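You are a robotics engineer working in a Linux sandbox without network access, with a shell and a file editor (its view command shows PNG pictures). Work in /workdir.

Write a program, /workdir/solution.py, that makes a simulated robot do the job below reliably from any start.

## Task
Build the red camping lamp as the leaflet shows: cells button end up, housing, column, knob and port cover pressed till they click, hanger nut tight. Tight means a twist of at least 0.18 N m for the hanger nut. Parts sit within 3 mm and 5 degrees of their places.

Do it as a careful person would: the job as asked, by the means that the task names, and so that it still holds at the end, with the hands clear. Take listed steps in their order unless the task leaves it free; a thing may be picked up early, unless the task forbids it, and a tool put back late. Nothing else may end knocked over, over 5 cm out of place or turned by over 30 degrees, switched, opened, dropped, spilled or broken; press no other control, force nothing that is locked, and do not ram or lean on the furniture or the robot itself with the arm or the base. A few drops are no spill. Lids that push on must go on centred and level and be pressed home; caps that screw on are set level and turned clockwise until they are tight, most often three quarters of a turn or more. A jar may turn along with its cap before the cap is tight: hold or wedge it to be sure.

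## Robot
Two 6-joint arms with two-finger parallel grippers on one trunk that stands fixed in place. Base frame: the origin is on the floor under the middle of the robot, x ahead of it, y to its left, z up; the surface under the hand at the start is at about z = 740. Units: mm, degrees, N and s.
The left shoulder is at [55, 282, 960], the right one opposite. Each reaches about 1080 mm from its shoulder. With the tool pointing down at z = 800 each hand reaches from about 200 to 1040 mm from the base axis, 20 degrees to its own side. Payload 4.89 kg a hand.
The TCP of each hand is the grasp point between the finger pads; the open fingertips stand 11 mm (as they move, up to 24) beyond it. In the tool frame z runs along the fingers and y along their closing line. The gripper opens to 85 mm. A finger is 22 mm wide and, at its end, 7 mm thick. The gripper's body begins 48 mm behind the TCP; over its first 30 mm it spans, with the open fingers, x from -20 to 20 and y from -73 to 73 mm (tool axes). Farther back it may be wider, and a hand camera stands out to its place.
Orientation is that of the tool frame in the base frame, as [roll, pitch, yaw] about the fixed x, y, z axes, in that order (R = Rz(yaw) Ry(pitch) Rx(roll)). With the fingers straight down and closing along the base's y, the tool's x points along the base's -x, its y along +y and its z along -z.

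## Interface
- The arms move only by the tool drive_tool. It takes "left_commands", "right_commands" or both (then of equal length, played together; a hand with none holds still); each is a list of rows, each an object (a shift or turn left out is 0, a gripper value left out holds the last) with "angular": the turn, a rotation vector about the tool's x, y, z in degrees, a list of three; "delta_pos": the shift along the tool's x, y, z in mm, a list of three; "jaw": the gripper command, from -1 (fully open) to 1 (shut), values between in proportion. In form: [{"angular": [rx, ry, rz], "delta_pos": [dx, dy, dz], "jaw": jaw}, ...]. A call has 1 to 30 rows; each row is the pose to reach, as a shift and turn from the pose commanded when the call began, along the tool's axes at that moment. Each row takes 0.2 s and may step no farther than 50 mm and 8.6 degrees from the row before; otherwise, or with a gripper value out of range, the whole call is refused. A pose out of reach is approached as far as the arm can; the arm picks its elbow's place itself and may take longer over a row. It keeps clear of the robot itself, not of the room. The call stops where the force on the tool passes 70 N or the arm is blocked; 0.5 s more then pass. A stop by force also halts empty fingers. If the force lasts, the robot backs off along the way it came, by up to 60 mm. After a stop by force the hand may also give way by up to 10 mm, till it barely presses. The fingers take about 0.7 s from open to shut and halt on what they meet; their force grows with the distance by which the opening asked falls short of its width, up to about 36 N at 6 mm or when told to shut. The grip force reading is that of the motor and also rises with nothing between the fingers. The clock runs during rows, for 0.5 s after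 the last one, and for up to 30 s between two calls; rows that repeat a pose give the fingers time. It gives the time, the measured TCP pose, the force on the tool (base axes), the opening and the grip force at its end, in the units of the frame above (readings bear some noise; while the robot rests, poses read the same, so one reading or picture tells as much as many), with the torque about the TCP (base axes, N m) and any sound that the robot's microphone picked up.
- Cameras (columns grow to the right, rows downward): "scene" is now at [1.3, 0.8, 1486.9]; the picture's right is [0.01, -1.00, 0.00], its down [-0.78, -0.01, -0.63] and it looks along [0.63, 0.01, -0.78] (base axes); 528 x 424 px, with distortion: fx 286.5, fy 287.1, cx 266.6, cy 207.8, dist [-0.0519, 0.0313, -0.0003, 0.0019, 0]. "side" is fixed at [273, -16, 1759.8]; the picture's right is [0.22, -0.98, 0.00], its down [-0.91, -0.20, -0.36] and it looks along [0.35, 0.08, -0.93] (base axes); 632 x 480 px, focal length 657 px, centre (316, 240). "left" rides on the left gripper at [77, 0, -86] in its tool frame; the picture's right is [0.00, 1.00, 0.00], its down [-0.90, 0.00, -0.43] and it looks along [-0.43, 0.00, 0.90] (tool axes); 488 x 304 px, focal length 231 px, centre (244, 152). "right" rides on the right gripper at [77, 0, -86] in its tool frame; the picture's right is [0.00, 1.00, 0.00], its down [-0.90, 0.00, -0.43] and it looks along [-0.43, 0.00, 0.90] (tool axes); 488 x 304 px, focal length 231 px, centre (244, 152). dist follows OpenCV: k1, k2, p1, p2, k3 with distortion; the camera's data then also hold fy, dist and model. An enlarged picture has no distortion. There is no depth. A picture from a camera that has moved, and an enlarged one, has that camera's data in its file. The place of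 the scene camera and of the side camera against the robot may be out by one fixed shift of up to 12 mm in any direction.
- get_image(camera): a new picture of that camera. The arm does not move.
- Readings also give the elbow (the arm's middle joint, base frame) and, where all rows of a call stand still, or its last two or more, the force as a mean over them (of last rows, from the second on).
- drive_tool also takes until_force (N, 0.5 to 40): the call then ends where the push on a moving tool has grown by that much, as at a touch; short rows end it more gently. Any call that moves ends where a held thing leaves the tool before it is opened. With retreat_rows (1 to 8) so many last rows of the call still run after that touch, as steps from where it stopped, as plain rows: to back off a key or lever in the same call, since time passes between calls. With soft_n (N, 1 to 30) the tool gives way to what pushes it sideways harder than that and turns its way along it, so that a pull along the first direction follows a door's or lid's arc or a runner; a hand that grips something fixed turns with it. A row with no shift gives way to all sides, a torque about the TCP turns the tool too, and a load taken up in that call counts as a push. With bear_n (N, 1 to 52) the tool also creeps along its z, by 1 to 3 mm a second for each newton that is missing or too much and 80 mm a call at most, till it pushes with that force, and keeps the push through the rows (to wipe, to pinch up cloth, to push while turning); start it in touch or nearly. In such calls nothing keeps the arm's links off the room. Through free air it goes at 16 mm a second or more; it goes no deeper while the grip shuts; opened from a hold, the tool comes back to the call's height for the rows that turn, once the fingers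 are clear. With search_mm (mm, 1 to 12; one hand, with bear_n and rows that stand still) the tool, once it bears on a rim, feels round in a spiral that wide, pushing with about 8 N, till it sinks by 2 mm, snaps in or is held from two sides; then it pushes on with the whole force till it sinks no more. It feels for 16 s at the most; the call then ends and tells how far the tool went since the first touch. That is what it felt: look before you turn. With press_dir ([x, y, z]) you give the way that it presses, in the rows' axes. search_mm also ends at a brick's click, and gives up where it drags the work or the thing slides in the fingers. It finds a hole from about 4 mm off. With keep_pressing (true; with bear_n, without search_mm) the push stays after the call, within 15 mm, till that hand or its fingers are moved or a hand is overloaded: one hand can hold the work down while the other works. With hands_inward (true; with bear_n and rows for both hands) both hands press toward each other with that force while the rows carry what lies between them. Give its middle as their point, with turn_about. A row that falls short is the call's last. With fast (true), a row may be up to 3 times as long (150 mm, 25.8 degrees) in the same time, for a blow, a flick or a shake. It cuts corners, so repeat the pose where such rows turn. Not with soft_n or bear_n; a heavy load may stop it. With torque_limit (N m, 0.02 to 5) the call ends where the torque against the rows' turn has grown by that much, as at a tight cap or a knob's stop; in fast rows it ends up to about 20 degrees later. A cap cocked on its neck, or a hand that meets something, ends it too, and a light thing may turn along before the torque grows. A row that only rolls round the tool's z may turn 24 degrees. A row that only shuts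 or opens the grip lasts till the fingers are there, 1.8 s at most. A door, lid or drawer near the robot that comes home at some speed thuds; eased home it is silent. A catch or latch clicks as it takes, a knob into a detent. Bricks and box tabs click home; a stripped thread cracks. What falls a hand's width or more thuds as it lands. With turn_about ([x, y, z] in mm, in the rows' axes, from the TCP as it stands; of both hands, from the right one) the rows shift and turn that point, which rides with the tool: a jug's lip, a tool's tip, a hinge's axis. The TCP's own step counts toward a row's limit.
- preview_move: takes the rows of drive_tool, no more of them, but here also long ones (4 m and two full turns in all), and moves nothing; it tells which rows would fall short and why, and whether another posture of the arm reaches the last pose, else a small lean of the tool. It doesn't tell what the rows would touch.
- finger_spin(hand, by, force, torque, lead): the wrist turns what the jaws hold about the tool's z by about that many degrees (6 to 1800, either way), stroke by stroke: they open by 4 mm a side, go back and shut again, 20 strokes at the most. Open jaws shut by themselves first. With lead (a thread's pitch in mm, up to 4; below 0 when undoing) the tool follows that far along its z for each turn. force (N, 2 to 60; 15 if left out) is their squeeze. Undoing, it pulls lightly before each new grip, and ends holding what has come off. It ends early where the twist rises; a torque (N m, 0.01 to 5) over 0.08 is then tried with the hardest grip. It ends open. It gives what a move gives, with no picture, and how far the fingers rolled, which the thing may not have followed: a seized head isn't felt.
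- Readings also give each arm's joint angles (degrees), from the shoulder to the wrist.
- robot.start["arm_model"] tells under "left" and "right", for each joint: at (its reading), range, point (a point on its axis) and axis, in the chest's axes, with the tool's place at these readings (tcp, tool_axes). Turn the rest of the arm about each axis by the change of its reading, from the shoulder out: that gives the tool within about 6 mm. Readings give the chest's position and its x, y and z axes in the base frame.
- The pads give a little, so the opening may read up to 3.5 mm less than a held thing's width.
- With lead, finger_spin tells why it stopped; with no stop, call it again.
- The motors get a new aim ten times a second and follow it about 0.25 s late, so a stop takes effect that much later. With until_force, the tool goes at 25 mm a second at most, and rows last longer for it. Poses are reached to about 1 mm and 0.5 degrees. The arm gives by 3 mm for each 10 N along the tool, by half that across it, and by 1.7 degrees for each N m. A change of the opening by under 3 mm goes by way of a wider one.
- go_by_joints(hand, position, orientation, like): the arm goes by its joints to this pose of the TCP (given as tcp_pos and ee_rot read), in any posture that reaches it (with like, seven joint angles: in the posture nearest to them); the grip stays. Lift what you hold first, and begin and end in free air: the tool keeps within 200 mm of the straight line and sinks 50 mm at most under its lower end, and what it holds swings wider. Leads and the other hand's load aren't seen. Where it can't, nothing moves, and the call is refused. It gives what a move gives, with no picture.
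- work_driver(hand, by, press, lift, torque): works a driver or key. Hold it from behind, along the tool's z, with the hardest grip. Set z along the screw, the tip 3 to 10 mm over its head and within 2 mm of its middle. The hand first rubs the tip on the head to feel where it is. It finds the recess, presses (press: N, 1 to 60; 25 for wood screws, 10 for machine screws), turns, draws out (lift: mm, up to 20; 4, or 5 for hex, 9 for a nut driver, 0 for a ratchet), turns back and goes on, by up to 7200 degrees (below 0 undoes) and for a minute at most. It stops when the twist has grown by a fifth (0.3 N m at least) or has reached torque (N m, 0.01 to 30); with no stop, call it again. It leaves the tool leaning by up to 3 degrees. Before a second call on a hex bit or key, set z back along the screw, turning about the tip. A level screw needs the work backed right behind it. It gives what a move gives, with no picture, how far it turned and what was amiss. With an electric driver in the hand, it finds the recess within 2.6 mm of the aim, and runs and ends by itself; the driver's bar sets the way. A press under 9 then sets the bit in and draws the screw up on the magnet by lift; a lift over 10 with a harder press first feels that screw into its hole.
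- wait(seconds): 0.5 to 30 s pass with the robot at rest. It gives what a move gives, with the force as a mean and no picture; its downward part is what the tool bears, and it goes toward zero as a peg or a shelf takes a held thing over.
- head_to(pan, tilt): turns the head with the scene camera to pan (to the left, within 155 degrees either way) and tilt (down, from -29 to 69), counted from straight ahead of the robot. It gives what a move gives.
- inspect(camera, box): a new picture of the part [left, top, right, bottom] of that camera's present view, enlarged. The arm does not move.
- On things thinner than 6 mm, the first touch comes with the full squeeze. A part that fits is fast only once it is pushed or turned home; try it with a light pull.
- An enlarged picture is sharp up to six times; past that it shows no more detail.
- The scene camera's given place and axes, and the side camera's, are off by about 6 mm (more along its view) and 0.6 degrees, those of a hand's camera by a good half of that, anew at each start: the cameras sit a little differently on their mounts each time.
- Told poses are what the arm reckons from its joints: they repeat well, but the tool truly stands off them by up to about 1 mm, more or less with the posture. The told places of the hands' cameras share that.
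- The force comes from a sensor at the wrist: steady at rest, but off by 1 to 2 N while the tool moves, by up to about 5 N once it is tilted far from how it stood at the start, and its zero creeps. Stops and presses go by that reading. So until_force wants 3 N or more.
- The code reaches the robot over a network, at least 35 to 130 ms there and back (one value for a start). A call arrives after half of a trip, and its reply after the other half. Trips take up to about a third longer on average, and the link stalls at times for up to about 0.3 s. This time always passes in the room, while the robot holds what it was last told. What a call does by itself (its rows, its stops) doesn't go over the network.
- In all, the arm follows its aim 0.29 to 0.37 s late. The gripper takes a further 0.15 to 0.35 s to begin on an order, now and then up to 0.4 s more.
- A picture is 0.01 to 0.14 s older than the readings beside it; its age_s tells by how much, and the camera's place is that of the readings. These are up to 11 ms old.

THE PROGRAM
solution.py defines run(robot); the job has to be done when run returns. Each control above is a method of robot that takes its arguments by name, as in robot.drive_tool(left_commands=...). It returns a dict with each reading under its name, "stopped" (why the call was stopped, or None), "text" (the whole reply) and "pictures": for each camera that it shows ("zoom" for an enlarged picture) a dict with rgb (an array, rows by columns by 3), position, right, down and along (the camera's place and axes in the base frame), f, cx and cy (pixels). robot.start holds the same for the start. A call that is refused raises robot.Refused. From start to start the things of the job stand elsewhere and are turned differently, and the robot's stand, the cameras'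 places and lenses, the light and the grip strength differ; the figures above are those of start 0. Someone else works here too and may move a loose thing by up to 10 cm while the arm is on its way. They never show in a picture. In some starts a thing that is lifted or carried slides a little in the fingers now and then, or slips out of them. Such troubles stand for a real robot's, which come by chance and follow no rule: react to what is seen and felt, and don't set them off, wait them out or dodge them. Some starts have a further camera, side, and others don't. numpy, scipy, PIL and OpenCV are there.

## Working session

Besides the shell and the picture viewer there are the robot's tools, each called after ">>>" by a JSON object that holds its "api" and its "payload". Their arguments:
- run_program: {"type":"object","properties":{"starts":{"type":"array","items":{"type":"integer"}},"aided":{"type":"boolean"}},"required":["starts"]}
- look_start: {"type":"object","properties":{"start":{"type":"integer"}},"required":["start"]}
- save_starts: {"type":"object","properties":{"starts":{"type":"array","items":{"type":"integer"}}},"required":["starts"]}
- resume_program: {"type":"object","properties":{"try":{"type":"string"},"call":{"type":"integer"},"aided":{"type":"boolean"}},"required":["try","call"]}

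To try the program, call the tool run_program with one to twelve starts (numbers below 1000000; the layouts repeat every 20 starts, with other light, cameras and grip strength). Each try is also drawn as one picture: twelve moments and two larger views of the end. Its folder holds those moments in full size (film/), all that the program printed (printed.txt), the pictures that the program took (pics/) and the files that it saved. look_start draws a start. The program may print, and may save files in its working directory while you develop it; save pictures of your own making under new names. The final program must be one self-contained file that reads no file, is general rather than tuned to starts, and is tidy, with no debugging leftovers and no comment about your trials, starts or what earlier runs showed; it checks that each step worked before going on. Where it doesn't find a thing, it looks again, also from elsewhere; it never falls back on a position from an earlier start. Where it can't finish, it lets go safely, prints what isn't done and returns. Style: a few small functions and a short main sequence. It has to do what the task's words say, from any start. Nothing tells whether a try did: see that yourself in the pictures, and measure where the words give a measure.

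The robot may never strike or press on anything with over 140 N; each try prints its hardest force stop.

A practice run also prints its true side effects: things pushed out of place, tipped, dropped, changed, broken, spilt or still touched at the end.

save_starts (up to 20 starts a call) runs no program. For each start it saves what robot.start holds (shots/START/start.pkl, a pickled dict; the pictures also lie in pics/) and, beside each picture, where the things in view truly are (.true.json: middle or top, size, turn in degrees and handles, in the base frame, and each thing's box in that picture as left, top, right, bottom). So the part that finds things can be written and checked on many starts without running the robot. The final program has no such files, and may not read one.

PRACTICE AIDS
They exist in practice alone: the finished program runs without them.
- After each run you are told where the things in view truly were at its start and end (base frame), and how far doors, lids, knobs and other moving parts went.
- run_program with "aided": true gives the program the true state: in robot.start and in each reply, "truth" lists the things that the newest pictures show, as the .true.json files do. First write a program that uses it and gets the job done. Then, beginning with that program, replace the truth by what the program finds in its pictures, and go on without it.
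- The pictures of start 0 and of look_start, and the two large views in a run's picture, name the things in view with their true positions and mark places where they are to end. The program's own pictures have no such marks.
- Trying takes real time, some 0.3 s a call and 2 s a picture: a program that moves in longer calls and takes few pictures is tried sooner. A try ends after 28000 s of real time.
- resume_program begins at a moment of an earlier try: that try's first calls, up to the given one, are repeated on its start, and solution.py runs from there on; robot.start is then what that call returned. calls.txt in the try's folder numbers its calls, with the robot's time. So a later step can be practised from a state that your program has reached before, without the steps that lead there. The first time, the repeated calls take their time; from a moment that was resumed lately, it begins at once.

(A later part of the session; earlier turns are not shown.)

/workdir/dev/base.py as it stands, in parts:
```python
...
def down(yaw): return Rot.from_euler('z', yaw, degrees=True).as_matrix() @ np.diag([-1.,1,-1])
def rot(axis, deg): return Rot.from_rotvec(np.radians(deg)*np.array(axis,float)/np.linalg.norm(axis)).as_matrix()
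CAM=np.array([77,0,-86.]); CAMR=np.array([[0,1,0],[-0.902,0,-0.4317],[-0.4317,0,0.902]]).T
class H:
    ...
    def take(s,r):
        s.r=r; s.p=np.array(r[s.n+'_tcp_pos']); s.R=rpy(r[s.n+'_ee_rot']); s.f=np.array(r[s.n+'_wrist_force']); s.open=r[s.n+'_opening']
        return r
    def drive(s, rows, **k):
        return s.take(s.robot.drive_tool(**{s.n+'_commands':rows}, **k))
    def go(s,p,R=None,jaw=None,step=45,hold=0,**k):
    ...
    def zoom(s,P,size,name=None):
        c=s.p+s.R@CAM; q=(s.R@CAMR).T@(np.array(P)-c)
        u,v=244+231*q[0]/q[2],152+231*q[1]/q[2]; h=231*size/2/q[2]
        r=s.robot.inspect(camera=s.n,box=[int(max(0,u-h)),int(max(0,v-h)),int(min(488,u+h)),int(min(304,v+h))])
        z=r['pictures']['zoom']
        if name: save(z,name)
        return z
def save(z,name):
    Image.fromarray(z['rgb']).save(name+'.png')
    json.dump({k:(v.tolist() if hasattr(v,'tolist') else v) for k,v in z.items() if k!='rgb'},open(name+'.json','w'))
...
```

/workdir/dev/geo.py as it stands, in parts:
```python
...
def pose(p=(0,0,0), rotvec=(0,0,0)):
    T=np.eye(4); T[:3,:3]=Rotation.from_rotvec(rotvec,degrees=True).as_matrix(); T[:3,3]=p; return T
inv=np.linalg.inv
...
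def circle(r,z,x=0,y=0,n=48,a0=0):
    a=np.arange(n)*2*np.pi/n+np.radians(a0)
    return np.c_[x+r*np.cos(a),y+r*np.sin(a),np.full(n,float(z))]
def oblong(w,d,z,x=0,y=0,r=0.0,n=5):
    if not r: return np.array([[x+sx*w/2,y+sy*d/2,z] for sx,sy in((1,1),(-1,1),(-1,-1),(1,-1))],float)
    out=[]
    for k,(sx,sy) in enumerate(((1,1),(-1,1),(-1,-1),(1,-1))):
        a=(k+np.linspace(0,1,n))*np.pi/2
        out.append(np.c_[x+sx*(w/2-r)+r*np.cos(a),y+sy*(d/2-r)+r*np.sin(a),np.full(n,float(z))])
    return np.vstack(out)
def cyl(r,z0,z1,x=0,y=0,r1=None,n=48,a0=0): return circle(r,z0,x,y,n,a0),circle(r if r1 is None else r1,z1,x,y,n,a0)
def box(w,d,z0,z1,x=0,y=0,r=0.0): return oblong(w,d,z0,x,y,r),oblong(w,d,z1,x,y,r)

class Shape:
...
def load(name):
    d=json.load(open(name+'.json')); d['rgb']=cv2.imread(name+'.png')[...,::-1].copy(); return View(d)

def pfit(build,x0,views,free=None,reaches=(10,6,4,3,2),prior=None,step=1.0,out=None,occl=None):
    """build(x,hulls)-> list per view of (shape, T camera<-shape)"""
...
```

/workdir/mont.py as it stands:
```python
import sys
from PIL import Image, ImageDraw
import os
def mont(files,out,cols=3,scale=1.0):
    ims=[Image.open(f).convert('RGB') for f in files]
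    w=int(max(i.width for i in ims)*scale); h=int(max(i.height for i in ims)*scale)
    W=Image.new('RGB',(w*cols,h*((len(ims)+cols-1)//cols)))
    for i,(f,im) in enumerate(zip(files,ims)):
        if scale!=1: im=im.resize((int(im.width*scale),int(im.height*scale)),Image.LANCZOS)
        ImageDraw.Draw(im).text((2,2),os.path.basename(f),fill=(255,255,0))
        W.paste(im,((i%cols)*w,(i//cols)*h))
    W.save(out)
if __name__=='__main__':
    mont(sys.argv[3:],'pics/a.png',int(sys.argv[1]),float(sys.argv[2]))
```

View /workdir/pics/a.png

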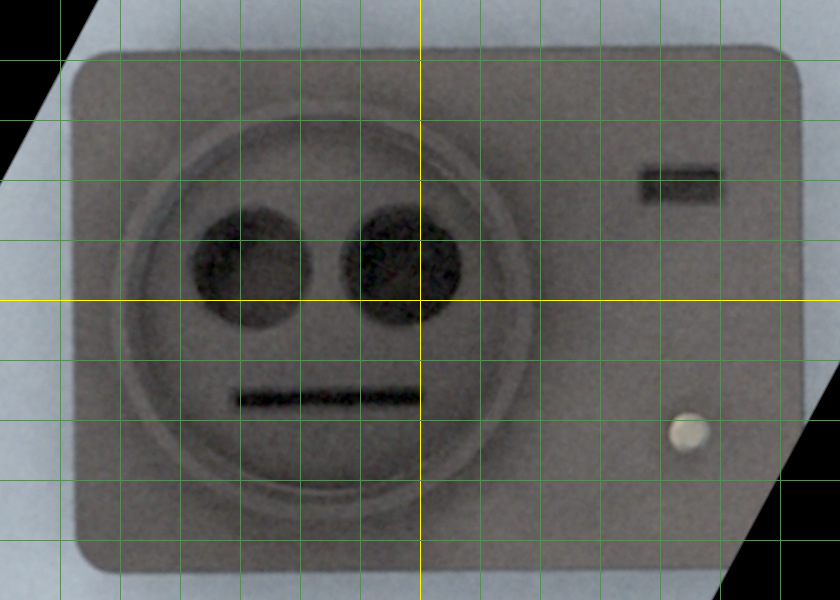

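```bash
cd /workdir/dev; cat > m2.py <<'E'
from geo import *
D='/workdir/runs/004_start0/'
views=[load(D+f'b{i}') for i in range(8)]
def tool(name):
    d=json.load(open(name+'.tool.json')); T=np.eye(4); T[:3,:3]=d['R']; T[:3,3]=d['p']; return T,d
for i,v in enumerate(views): 
    T=inv(tool(D+f'b{i}')[0])@v.T; print(T[:3,3].round(2),Rotation.from_matrix(T[:3,:3]).as_euler('zxy',degrees=True).round(2))
x0=dict(x=639,y=0,z=740,yaw=-152,tx=0,ty=0,cx=0,cy=0,cz=0,rx=0,ry=0,rz=0,H=24,cr=7,W=120,Dp=86,ox=-18,oy=0,Ro=34,Ri=30.5,hr=30,px=40,py=-20,pr=3,ph=35,c1=-30.5,c2=-5.5,cyy=7,cR=10,sx=-18,sy=-15,sw=31.5,sd=3,qx=40,qy=20,qw=13,qd=6)
for i in range(8):
    for a in 'xyz': x0[f'e{a}{i}']=0
def build(p,h):
    H=p['H']
    sh=Shape([box(p['W'],p['Dp'],0,H,r=p['cr']),cyl(p['pr'],H,p['ph'],p['px'],p['py'],n=16)],
      [circle(p['Ro'],p['hr'],p['ox'],p['oy']),circle(p['Ri'],p['hr'],p['ox'],p['oy']),circle(p['cR'],H,p['c1'],p['cyy']),circle(p['cR'],H,p['c2'],p['cyy']),oblong(p['sw'],p['sd'],H,p['sx'],p['sy']),oblong(p['qw'],p['qd'],H,p['qx'],p['qy'])],h)
    B=pose((p['x'],p['y'],p['z']),(p['tx'],p['ty'],0))@pose(rotvec=(0,0,p['yaw']))
    C=pose([p[k] for k in('cx','cy','cz')],[p[k] for k in('rx','ry','rz')])
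    return [(sh,inv(pose([p[f'e{a}{i}'] for a in 'xyz'])@v.T@C)@B) for i,v in enumerate(views)]
x=pfit(build,x0,views,['x','y','z','yaw','cx','cy','cz','rx','ry','rz'],reaches=(20,12,8,5),step=2)
pr={k:0.1 for k in x0 if k[0]=='e'}
x=pfit(build,x,views,[k for k in x0 if k not in('W','Dp')],reaches=(4,3,2,2),prior=pr,step=1.5,out=[1,4,6,7])
json.dump(x,open('base_fit.json','w'))
E
time python3 m2.py
```

```text
[ 76.   -0.9 -86.3] [ 9.001e+01  4.000e-02 -2.558e+01]
[ 75.72   0.53 -86.07] [ 9.003e+01 -9.000e-02 -2.546e+01]
[ 77.36   1.09 -86.53] [ 9.006e+01  1.000e-02 -2.536e+01]
[ 75.58   0.75 -86.37] [ 9.001e+01 -3.000e-02 -2.545e+01]
[ 75.76  -1.07 -86.94] [ 9.003e+01 -3.000e-02 -2.551e+01]
[ 77.67  -1.13 -86.24] [ 9.006e+01  9.000e-02 -2.554e+01]
[ 76.24  -1.13 -85.72] [ 9.005e+01  3.000e-02 -2.558e+01]
[ 75.79   0.32 -85.56] [ 9.006e+01 -2.000e-02 -2.558e+01]
median abs res 0.661 {'x': 640.69, 'y': -0.45, 'z': 741.7, 'yaw': -151.62, 'cx': -1.27, 'cy': 4.29, 'cz': 2.19, 'rx': -0.19, 'ry': 0.23, 'rz': 0.12}
median abs res 0.142 {'x': 640.58, 'y': -0.51, 'z': 743.38, 'yaw': -151.53, 'tx': -0.08, 'ty': -0.12, 'cx': -1.3, 'cy': 4.25, 'cz': 2.59, 'rx': -0.24, 'ry': 0.24, 'rz': 0.07, 'H': 22.17, 'cr': 7.1, 'ox': -18.05, 'oy': 0.04, 'Ro': 33.56, 'Ri': 31.13, 'hr': 29.22, 'px': 39.99, 'py': -19.97, 'pr': 2.91, 'ph': 32.03, 'c1': -30.5, 'c2': -5.62, 'cyy': 7.01, 'cR': 9.65, 'sx': -18.14, 'sy': -14.38, 'sw': 30.7, 'sd': 2.62, 'qx': 39.94, 'qy': 20.04, 'qw': 12.7, 'qd': 5.15, 'ex0': 0.01, 'ey0': 0.0, 'ez0': -0.12, 'ex1': -0.01, 'ey1': -0.02, 'ez1': 0.0, 'ex2': -0.01, 'ey2': -0.16, 'ez2': 0.03, 'ex3': -0.06, 'ey3': 0.02, 'ez3': 0.01, 'ex4': -0.31, 'ey4': -0.16, 'ez4': -0.19, 'ex5': 0.01, 'ey5': -0.07, 'ez5': -0.14, 'ex6': 0.01, 'ey6': 0.02, 'ez6': -0.07, 'ex7': 0.12, 'ey7': 0.02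, 'ez7': 0.02}
real	0m4.772s
user	0m8.617s
sys	0m0.131s
```

View /workdir/pics/a.png

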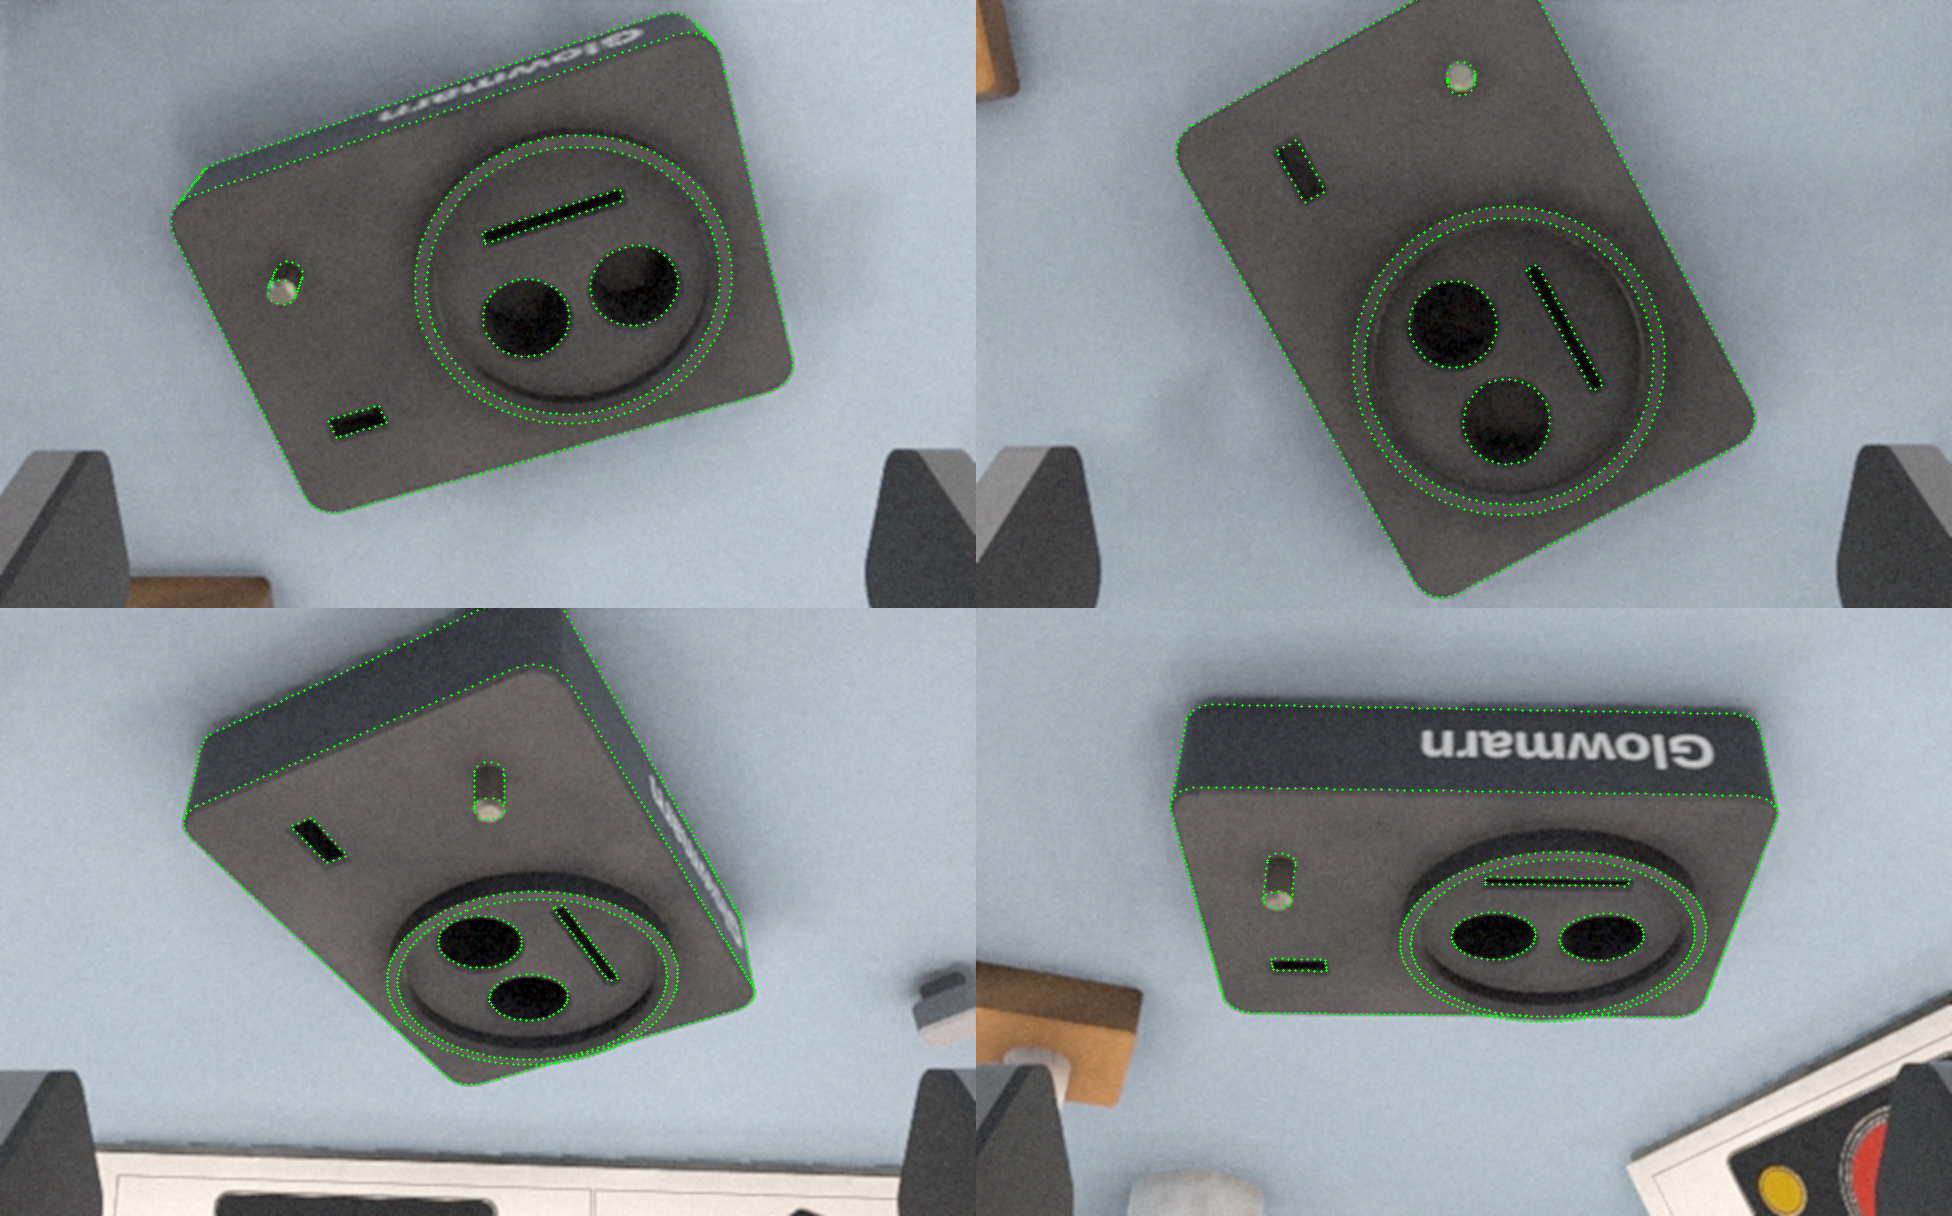

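```bash
cd /workdir/dev; cat > m3.py <<'E'
from geo import *
D='/workdir/runs/004_start0/'
views=[load(D+f'b{i}') for i in range(8)]
def tool(name):
    d=json.load(open(name+'.tool.json')); T=np.eye(4); T[:3,:3]=d['R']; T[:3,3]=d['p']; return T,d
NOM=pose((77,0,-86),(0,-25.53,0))@pose(rotvec=(0,0,90))
x=json.load(open('base_fit.json'))
def build(p,h):
    H=22
    sh=Shape([box(120,86,0,H,r=7),cyl(p['pr'],H,p['ph'],40,-20,n=16)],
      [circle(p['Ro'],p['hr'],-18,0),circle(p['Ri'],p['hr'],-18,0),circle(p['cR'],H,-30.5,7),circle(p['cR'],H,-5.5,7),oblong(p['sw'],p['sd'],H,-18,p['sy']),oblong(p['qw'],p['qd'],H,40,20)],h)
    B=pose((p['x'],p['y'],p['z']),(p['tx'],p['ty'],0))@pose(rotvec=(0,0,p['yaw']))
    C=pose([p[k] for k in('cx','cy','cz')],[p[k] for k in('rx','ry','rz')])
    return [(sh,inv(pose([p[f'e{a}{i}'] for a in 'xyz'])@v.T@C)@B) for i,v in enumerate(views)]
for k in x:
    if k[0]=='e': x[k]=0
fr=['x','y','z','yaw','tx','ty','cx','cy','cz','rx','ry','rz','sy']+[k for k in x if k[0]=='e']
pr={k:0.3 for k in x if k[0]=='e'}
pfit(build,x,views,fr,reaches=(4,3,2,2),prior=pr,step=1.5)
for i,v in enumerate(views):
    T=tool(D+f'b{i}')[0]; T[:3,:3]=v.T[:3,:3]@NOM[:3,:3].T
    print((v.T-T@NOM)[:3,3].round(2),T[:3,3])
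    v.T=T@NOM
y=pfit(build,x,views,fr,reaches=(8,4,3,2,2),prior=pr,step=1.5)
# fingers
names=['f-1','f-0.4','f0.3','f1']
fv=[load(D+n) for n in names]; op=[tool(D+n)[1]['open'] for n in names]
C=pose([y[k] for k in('cx','cy','cz')],[y[k] for k in('rx','ry','rz')])
def tip(w): return 11+np.sqrt(57.5**2-(37-(85.3-w)/2)**2)-44
def pad(p,w,s,t):
    r=p['r']; a=np.linspace(0,np.pi/2,6); h=p['hw']
    xz=np.r_[[[h,t-p['len']]],np.c_[h-r+r*np.cos(a),t-r+r*np.sin(a)],np.c_[-h+r-r*np.sin(a),t-r+r*np.cos(a)],[[-h,t-p['len']]]]
    xz=xz[::-1] if s>0 else xz
    return tuple(np.c_[xz[:,0]+p['fx'],np.full(len(xz),s*(w/2+d)+p['fy']),xz[:,1]] for d in(p['d0'],p['d1']))
def buildf(p,h):
    return [(Shape([pad(p,w,s,tip(w)+p[f't{i}']) for s in(1,-1)],hulls=h),inv(NOM@C)) for i,w in enumerate(op)]
p=dict(r=5,hw=11,len=37.5,d0=0,d1=7,fx=0,fy=0,t0=0,t1=0,t2=0,t3=0)
p=pfit(buildf,p,fv,['fx','fy'],reaches=(8,5,3),step=1)
p=pfit(buildf,p,fv,None,reaches=(5,3,2,2),step=1,out=[0,1,2,3])
print([tip(w) for w in op])
E
time python3 m3.py
```

```text
median abs res 0.146 {'x': 640.61, 'y': -0.45, 'z': 743.18, 'yaw': -151.48, 'tx': -0.09, 'ty': -0.07, 'cx': -1.39, 'cy': 4.2, 'cz': 2.94, 'rx': -0.2, 'ry': 0.27, 'rz': 0.02, 'sy': -14.37, 'ex0': 0.08, 'ey0': 0.03, 'ez0': -0.08, 'ex1': -0.01, 'ey1': 0.01, 'ez1': 0.07, 'ex2': 0.01, 'ey2': -0.08, 'ez2': 0.17, 'ex3': -0.11, 'ey3': -0.02, 'ez3': 0.1, 'ex4': -0.14, 'ey4': -0.13, 'ez4': -0.17, 'ex5': 0.06, 'ey5': -0.0, 'ez5': -0.07, 'ex6': -0.01, 'ey6': 0.05, 'ez6': -0.07, 'ex7': 0.04, 'ey7': 0.18, 'ez7': 0.06}
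[ 1.08 -0.98  0.37] [6.124e+02 3.000e-01 8.886e+02]
[ 0.87 -1.05 -0.02] [635.1  26.  888.1]
[ 0.92 -0.77  0.31] [663.8   9.2 888.3]
[ 1.   -1.15  0.26] [627.3  68.4 978.9]
[ 1.46 -1.03  0.44] [6.598e+02 4.000e-01 8.891e+02]
[ 1.2  -0.87  0.25] [635.  -25.6 888.4]
[ 0.86 -1.22  0.16] [5.459e+02 1.000e-01 8.788e+02]
[ 0.94 -0.96  0.29] [586.6  89.7 870.1]
median abs res 0.145 {'x': 639.55, 'y': 0.5, 'z': 743.52, 'yaw': -151.47, 'tx': -0.09, 'ty': -0.07, 'cx': -1.58, 'cy': 4.55, 'cz': 2.39, 'rx': -0.2, 'ry': 0.28, 'rz': 0.02, 'sy': -14.37, 'ex0': 0.02, 'ey0': 0.18, 'ez0': -0.03, 'ex1': -0.04, 'ey1': 0.03, 'ez1': -0.25, 'ex2': 0.01, 'ey2': -0.02, 'ez2': 0.17, 'ex3': -0.02, 'ey3': -0.1, 'ez3': 0.07, 'ex4': -0.03, 'ey4': -0.04, 'ez4': 0.02, 'ex5': 0.02, 'ey5': 0.03, 'ez5': -0.13, 'ex6': -0.02, 'ey6': -0.04, 'ez6': -0.19, 'ex7': 0.19, 'ey7': 0.06, 'ez7': 0.09}
median abs res 1.177 {'fx': -0.36, 'fy': -0.29}
median abs res 0.167 {'r': 4.99, 'hw': 10.97, 'len': 37.38, 'd0': 0.14, 'd1': 6.73, 'fx': -0.12, 'fy': -0.15, 't0': -0.63, 't1': -0.73, 't2': -0.61, 't3': -0.77}
[np.float64(11.014202253363628), np.float64(19.274730989264782), np.float64(23.7912845426127), np.float64(24.22173974985381)]
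real	0m3.695s
user	0m6.732s
sys	0m0.132s
```

View /workdir/pics/a.png

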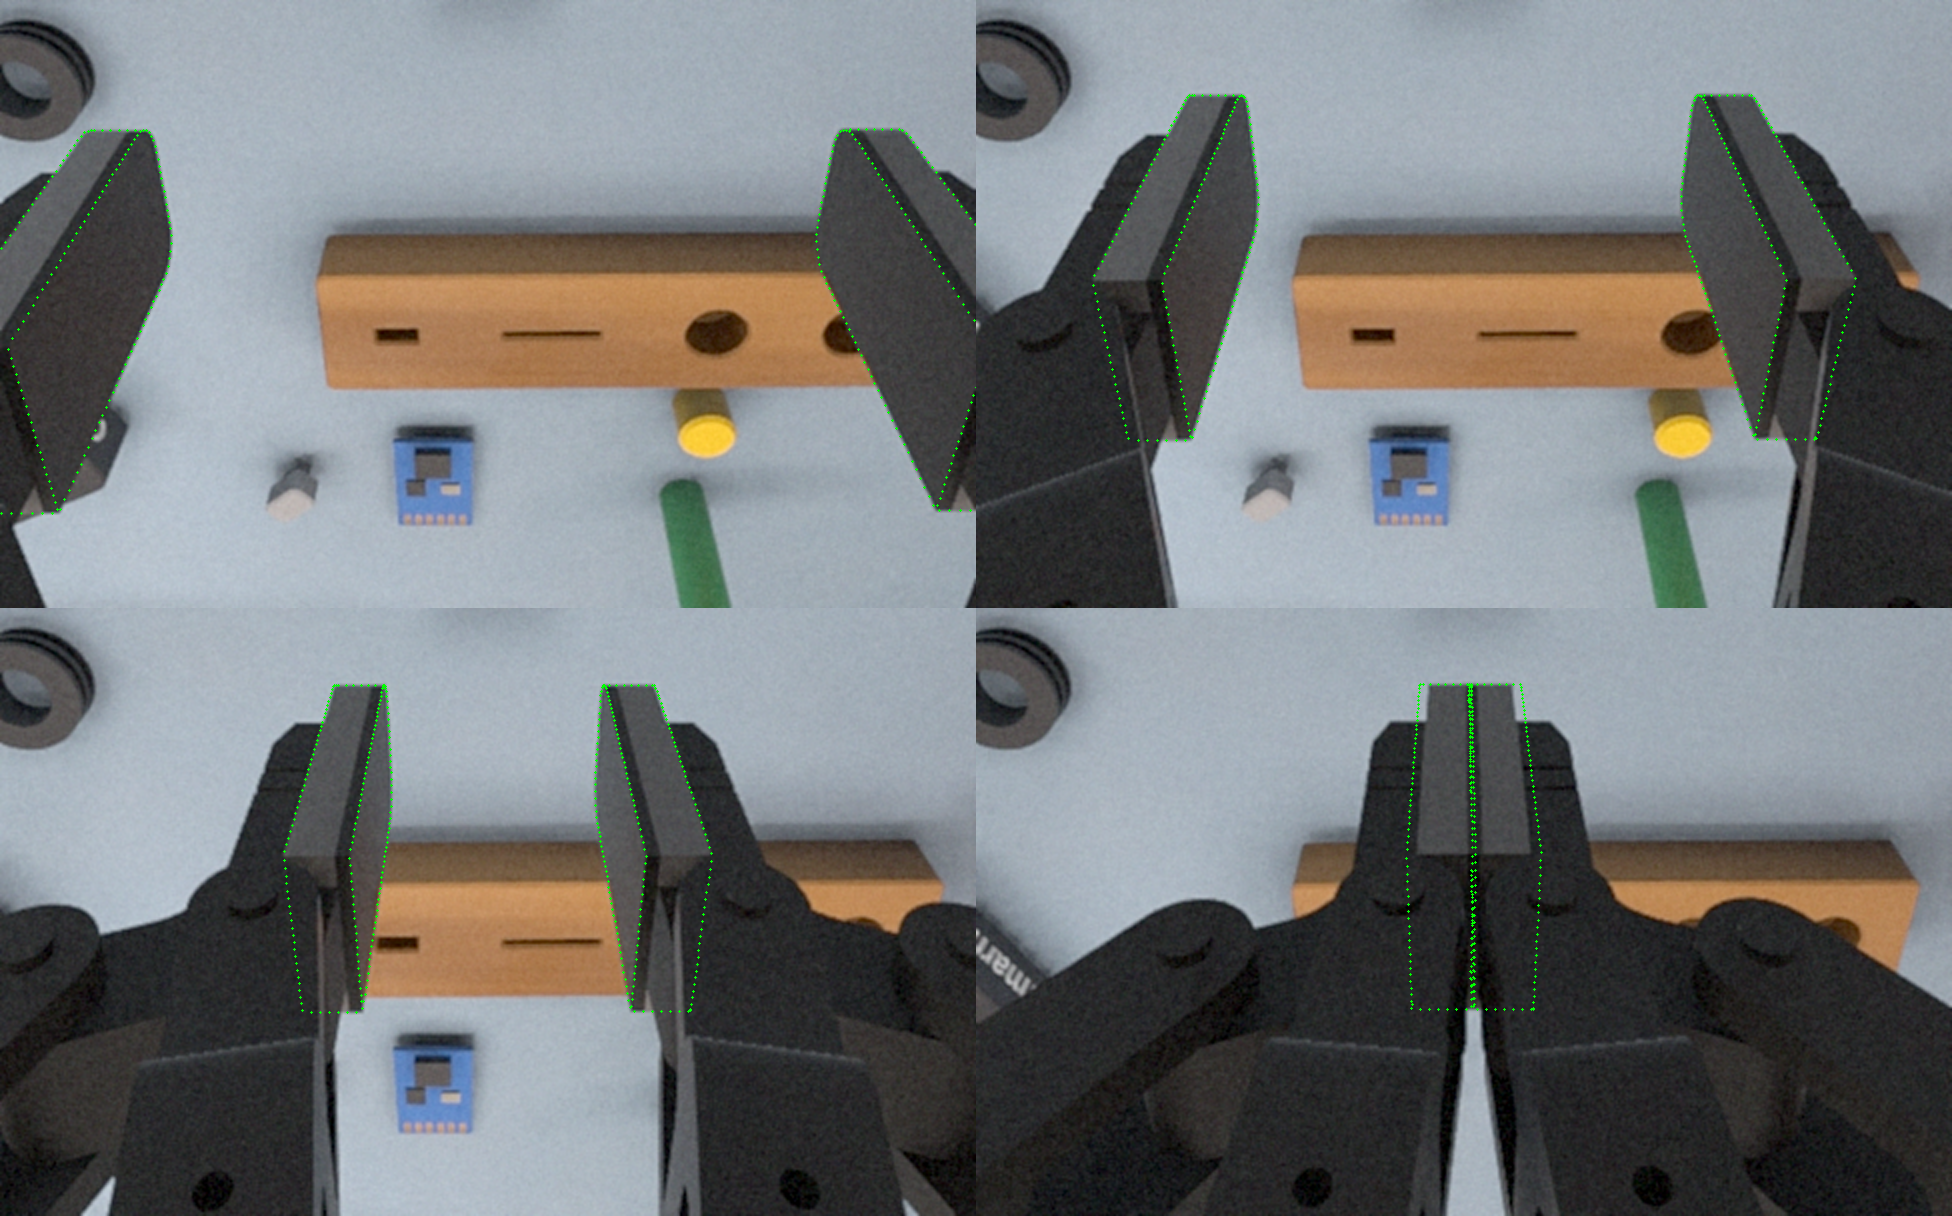

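```bash
cd /workdir
cat > dev/p3.py <<'E'
def tip(w): return 10.4+np.sqrt(57.5**2-(37-(85.3-w)/2)**2)-44
def jaw(w): return float(np.clip(1-w/42.5,-1,1))
def run(robot):
    T={t['name']:t for t in robot.start['truth']}
    L=H(robot,'left'); R=H(robot,'right')
    cmd=L.p.copy(); S=np.diag([-1,1,-1.])
    for d,n in [((0,0,-40),1),((0,0,0),2),((-40,0,0),1),((0,0,0),2),((0.5,0,0),1),((0.5,0,0),1),((0,0.5,0),1),((0,-0.5,0),1),((0,0,.3),1),((0,0,.3),1),((0,-40,0),6),((0,40,0),1),((1,1,1),1),((-1,-1,-1),1),((0,0,-40),8),((0,0,-5),4),((0,0,-5),4)]:
        d=np.array(d,float); cmd+=d
        r=L.drive([{'delta_pos':list(S@d*(i+1)/n)} for i in range(n)])
        print(d,n,(L.p-cmd).round(2),r['left_ee_rot'],r['t'],L.f)
    r=L.take(robot.wait(seconds=1)); print((L.p-cmd).round(2),r['left_ee_rot'])
    def keep(h,name):
        json.dump({'p':list(h.p),'R':h.R.tolist(),'open':h.open},open(name+'.tool.json','w'))
    for h in (L,R):
        z=robot.inspect(camera=h.n,box=[100,170,388,304])['pictures']['zoom']; save(z,'fing_'+h.n); keep(h,'fing_'+h.n)
    def show(h,o,name,w,gz,yaw=0,size=60,side=1):
        c=np.array(T[name]['centre']); tag=name.replace(' ','_')
        z=740+gz+tip(w)
        h.go([c[0],c[1],920],down(yaw),jaw=jaw(w+16)); h.go([c[0],c[1],z+15]); h.go([c[0],c[1],z],step=8)
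        r=h.drive([{'jaw':1}]); p0=h.p.copy(); print(name,h.p,h.open,r[h.n+'_grasp_force'],h.f)
        h.go([c[0],c[1],950]); h.go([550,0,960],down(90*side*0))
        P=h.p-[0,0,z-c[2]]
        for k,el in enumerate((0,-25)):
            Rt=down(90*side)@rot([0,1,0],-(90-el-25.6))
            o.go(P-Rt@CAMR[:,2]*(200 if k==0 else 190)-Rt@CAM,Rt)
            o.zoom(P,size,f'{tag}_{k}'); keep(o,f'{tag}_{k}')
            json.dump({'p':list(h.p),'R':h.R.tolist(),'open':h.open},open(f'{tag}_{k}.holder.json','w'))
        h.zoom(P,size*1.2,f'{tag}_own'); keep(h,f'{tag}_own')
        o.go([550,-side*350,1020],down(90*side)@rot([0,1,0],-40))
        h.go([c[0],c[1],950],down(yaw)); h.go(p0+[0,0,15]); h.go(p0,step=5); h.drive([{'jaw':jaw(w+16)}]); h.go([c[0],c[1],950])
    R.go([550,-350,1020],down(0))
    show(L,R,'port cover',12,11,131-180,30)
    show(L,R,'yellow knob',21,8,0,36)
    show(L,R,'circuit board',30,1.5,-1,70)
    show(L,R,'green cell',18,50,0,80)
    show(L,R,'red housing',58,50,0,100)
    L.go([550,350,1020],down(0),jaw=-1); R.go([550,-300,1000],down(0))
    show(R,L,'light column',18,75,0,120,-1)
    show(R,L,'cooling ring',36,4,0,50,-1)
    show(R,L,'reflector cone',42,2,0,55,-1)
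    show(R,L,'white diffuser',52,60,0,100,-1)
    show(R,L,'red hood',58,3,0,70,-1)
    show(R,L,'hanger nut',27,4,0,55,-1)
E
cat dev/base.py dev/p3.py > solution.py
```

```text
(no output)
```

>>> {"api": "run_program", "payload": {"starts": [0], "aided": true}}

```text
start 0: the program ran to its end; ended at 297 s after 210 calls; force stops 0; side effects: none; picture: runs/005_start0/film.png
truly, at the start (base frame, mm): lamp base middle [639.0, 0.0, 758.0], turned -152.0 degrees; green cell middle [813.0, 394.0, 773.0], turned -39.0 degrees; green cell middle [711.0, 277.0, 773.0], turned 140.0 degrees; circuit board middle [701.0, 178.0, 744.0], turned -91.0 degrees; cooling ring middle [517.0, 62.0, 746.0], turned 0.0 degrees; reflector cone middle [797.0, -286.0, 749.0], turned -136.0 degrees; white diffuser middle [661.0, -252.0, 777.0], turned -47.0 degrees; red hood middle [704.0, -381.0, 746.0], turned 93.0 degrees; red housing middle [585.0, 418.0, 772.0], turned -70.0 degrees; yellow knob middle [661.0, 279.0, 748.0], turned 146.0 degrees; port cover middle [696.0, 125.0, 748.0], turned 131.0 degrees; light column middle [574.0, -135.0, 799.0], turned -80.0 degrees; hanger nut middle [855.0, -185.0, 759.0], turned 112.0 degrees; cell stand middle [605.0, 245.0, 751.0], turned -90.0 degrees; column stand middle [574.0, -135.0, 748.0], turned -80.0 degrees; leaflet middle [896.0, 69.0, 873.0], turned -94.0 degrees
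truly, at the end (base frame, mm): lamp base middle [639.0, 0.0, 758.0], turned -152.0 degrees; green cell middle [813.0, 394.0, 773.0], turned -39.0 degrees; green cell middle [711.0, 277.0, 773.0], turned 140.0 degrees; circuit board middle [700.0, 178.0, 744.0], turned -91.0 degrees; cooling ring middle [517.0, 62.0, 746.0], turned 0.0 degrees; reflector cone middle [797.0, -286.0, 749.0], turned -136.0 degrees; white diffuser middle [661.0, -252.0, 777.0], turned -47.0 degrees; red hood middle [704.0, -381.0, 746.0], turned 94.0 degrees; red housing middle [585.0, 418.0, 772.0], turned -70.0 degrees; yellow knob middle [661.0, 279.0, 748.0], turned 147.0 degrees; port cover middle [696.0, 125.0, 748.0], turned 131.0 degrees; light column middle [574.0, -135.0, 799.0], turned -80.0 degrees; hanger nut middle [854.0, -184.0, 759.0], turned 112.0 degrees; cell stand middle [605.0, 245.0, 751.0], turned -90.0 degrees; leaflet middle [926.0, 76.0, 873.0], turned -87.0 degrees; column stand middle [574.0, -135.0, 748.0], turned -80.0 degrees
[  0.   0. -40.] 1 [ 0.4 -0.3  0.1] [180.0, 0.0, 180.0] 1.6 [-0.1  0.2  0.2]
[0. 0. 0.] 2 [ 0.4 -0.4  0.1] [180.0, 0.0, 180.0] 2.7 [-0.1  0.2 -0.1]
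[-40.   0.   0.] 1 [ 0.2 -0.5 -0.7] [180.0, 0.1, 180.0] 3.7 [ 0.3  0.4 -0.3]
[0. 0. 0.] 2 [ 0.5 -0.5 -0.5] [180.0, 0.0, 180.0] 4.8 [ 0.   0.2 -0.1]
[0.5 0.  0. ] 1 [ 0.  -0.5 -0.5] [180.0, 0.0, 180.0] 5.7 [ 0.1  0.  -0.1]
[0.5 0.  0. ] 1 [ 0.4 -0.5 -0.3] [180.0, 0.0, 180.0] 6.7 [-0.1  0.4 -0.2]
[0.  0.5 0. ] 1 [ 0.5 -0.6  0.5] [180.0, 0.0, 180.0] 7.6 [ 0.2  0.2 -0.1]
[ 0.  -0.5  0. ] 1 [ 0.5 -0.1  0.4] [180.0, 0.0, 180.0] 8.5 [-0.1  0.5  0.3]
[0.  0.  0.3] 1 [ 0.5 -0.2  0.1] [180.0, 0.0, 180.0] 9.4 [-0.3  0.2 -0.1]
[0.  0.  0.3] 1 [ 0.5 -0.2 -0.2] [180.0, 0.0, 180.0] 10.4 [-0.2  0.  -0.1]
[  0. -40.   0.] 6 [-0.3  0.1  0.2] [180.0, 0.0, 180.0] 12.3 [0.  0.9 0.4]
[ 0. 40.  0.] 1 [ 0.3 -0.3 -0.1] [-179.8, 0.0, -180.0] 13.2 [-0.4  0.5  0. ]
[1. 1. 1.] 1 [ 0.7 -0.5  0. ] [180.0, 0.0, -180.0] 14.2 [-0.1  0.6  0.2]
[-1. -1. -1.] 1 [ 0.5 -0.3 -0.1] [180.0, 0.0, -180.0] 15.1 [0.  0.2 0. ]
[  0.   0. -40.] 8 [ 0.  -0.6 -0.1] [180.0, 0.0, -180.0] 17.4 [ 0.3 -0.2  0. ]
[ 0.  0. -5.] 4 [ 0.3 -0.5  0.3] [180.0, 0.0, -180.0] 18.9 [ 0.5 -0.1 -0.1]
[ 0.  0. -5.] 4 [ 0.4 -0.6  0.4] [180.0, 0.0, -180.0] 20.5 [0.4 0.1 0.1]
[ 0.5 -0.5  0.4] [180.0, 0.0, -180.0]
port cover [696.3 125.4 774. ] 12.0 35.8 [0.3 0.4 0.2]
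yellow knob [661.2 279.5 771.5] 20.4 35.8 [-0.1  0.9  0.7]
circuit board [700.9 178.2 764.1] 30.0 35.8 [-0.4  0.4  0.1]
green cell [710.2 277.6 813.4] 18.3 35.2 [0.7 0.1 0.3]
red housing [584.8 417.8 809. ] 57.5 35.5 [0.2 0.9 0.9]
light column [ 574.3 -134.5  838.7] 17.6 35.5 [0.2 0.2 0.6]
cooling ring [516.9  62.3 767.2] 36.0 36.6 [-0.2 -0.3  0.7]
reflector cone [ 796.5 -286.3  763.4] 40.7 36.2 [0.2 0.3 0.6]
white diffuser [ 661.3 -252.1  820.3] 51.9 35.8 [-0.2 -0.3  0.5]
red hood [ 704.1 -380.6  762.2] 58.0 35.4 [ 0.4 -1.   0.8]
hanger nut [ 854.9 -184.4  767.8] 27.2 35.7 [-0.3 -0.4  0.1]
```

```bash
cd /workdir; d=$(ls -d runs/* | tail -1); head -c 2500 $d/printed.txt; python3 mont.py 6 0.7 $d/{port,yell,circ,green,red,light,cool,refl,white,hang}*.png
```

```text
[  0.   0. -40.] 1 [ 0.4 -0.3  0.1] [180.0, 0.0, 180.0] 1.6 [-0.1  0.2  0.2]
[0. 0. 0.] 2 [ 0.4 -0.4  0.1] [180.0, 0.0, 180.0] 2.7 [-0.1  0.2 -0.1]
[-40.   0.   0.] 1 [ 0.2 -0.5 -0.7] [180.0, 0.1, 180.0] 3.7 [ 0.3  0.4 -0.3]
[0. 0. 0.] 2 [ 0.5 -0.5 -0.5] [180.0, 0.0, 180.0] 4.8 [ 0.   0.2 -0.1]
[0.5 0.  0. ] 1 [ 0.  -0.5 -0.5] [180.0, 0.0, 180.0] 5.7 [ 0.1  0.  -0.1]
[0.5 0.  0. ] 1 [ 0.4 -0.5 -0.3] [180.0, 0.0, 180.0] 6.7 [-0.1  0.4 -0.2]
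[0.  0.5 0. ] 1 [ 0.5 -0.6  0.5] [180.0, 0.0, 180.0] 7.6 [ 0.2  0.2 -0.1]
[ 0.  -0.5  0. ] 1 [ 0.5 -0.1  0.4] [180.0, 0.0, 180.0] 8.5 [-0.1  0.5  0.3]
[0.  0.  0.3] 1 [ 0.5 -0.2  0.1] [180.0, 0.0, 180.0] 9.4 [-0.3  0.2 -0.1]
[0.  0.  0.3] 1 [ 0.5 -0.2 -0.2] [180.0, 0.0, 180.0] 10.4 [-0.2  0.  -0.1]
[  0. -40.   0.] 6 [-0.3  0.1  0.2] [180.0, 0.0, 180.0] 12.3 [0.  0.9 0.4]
[ 0. 40.  0.] 1 [ 0.3 -0.3 -0.1] [-179.8, 0.0, -180.0] 13.2 [-0.4  0.5  0. ]
[1. 1. 1.] 1 [ 0.7 -0.5  0. ] [180.0, 0.0, -180.0] 14.2 [-0.1  0.6  0.2]
[-1. -1. -1.] 1 [ 0.5 -0.3 -0.1] [180.0, 0.0, -180.0] 15.1 [0.  0.2 0. ]
[  0.   0. -40.] 8 [ 0.  -0.6 -0.1] [180.0, 0.0, -180.0] 17.4 [ 0.3 -0.2  0. ]
[ 0.  0. -5.] 4 [ 0.3 -0.5  0.3] [180.0, 0.0, -180.0] 18.9 [ 0.5 -0.1 -0.1]
[ 0.  0. -5.] 4 [ 0.4 -0.6  0.4] [180.0, 0.0, -180.0] 20.5 [0.4 0.1 0.1]
[ 0.5 -0.5  0.4] [180.0, 0.0, -180.0]
port cover [696.3 125.4 774. ] 12.0 35.8 [0.3 0.4 0.2]
yellow knob [661.2 279.5 771.5] 20.4 35.8 [-0.1  0.9  0.7]
circuit board [700.9 178.2 764.1] 30.0 35.8 [-0.4  0.4  0.1]
green cell [710.2 277.6 813.4] 18.3 35.2 [0.7 0.1 0.3]
red housing [584.8 417.8 809. ] 57.5 35.5 [0.2 0.9 0.9]
light column [ 574.3 -134.5  838.7] 17.6 35.5 [0.2 0.2 0.6]
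cooling ring [516.9  62.3 767.2] 36.0 36.6 [-0.2 -0.3  0.7]
reflector cone [ 796.5 -286.3  763.4] 40.7 36.2 [0.2 0.3 0.6]
white diffuser [ 661.3 -252.1  820.3] 51.9 35.8 [-0.2 -0.3  0.5]
red hood [ 704.1 -380.6  762.2] 58.0 35.4 [ 0.4 -1.   0.8]
hanger nut [ 854.9 -184.4  767.8] 27.2 35.7 [-0.3 -0.4  0.1]
```

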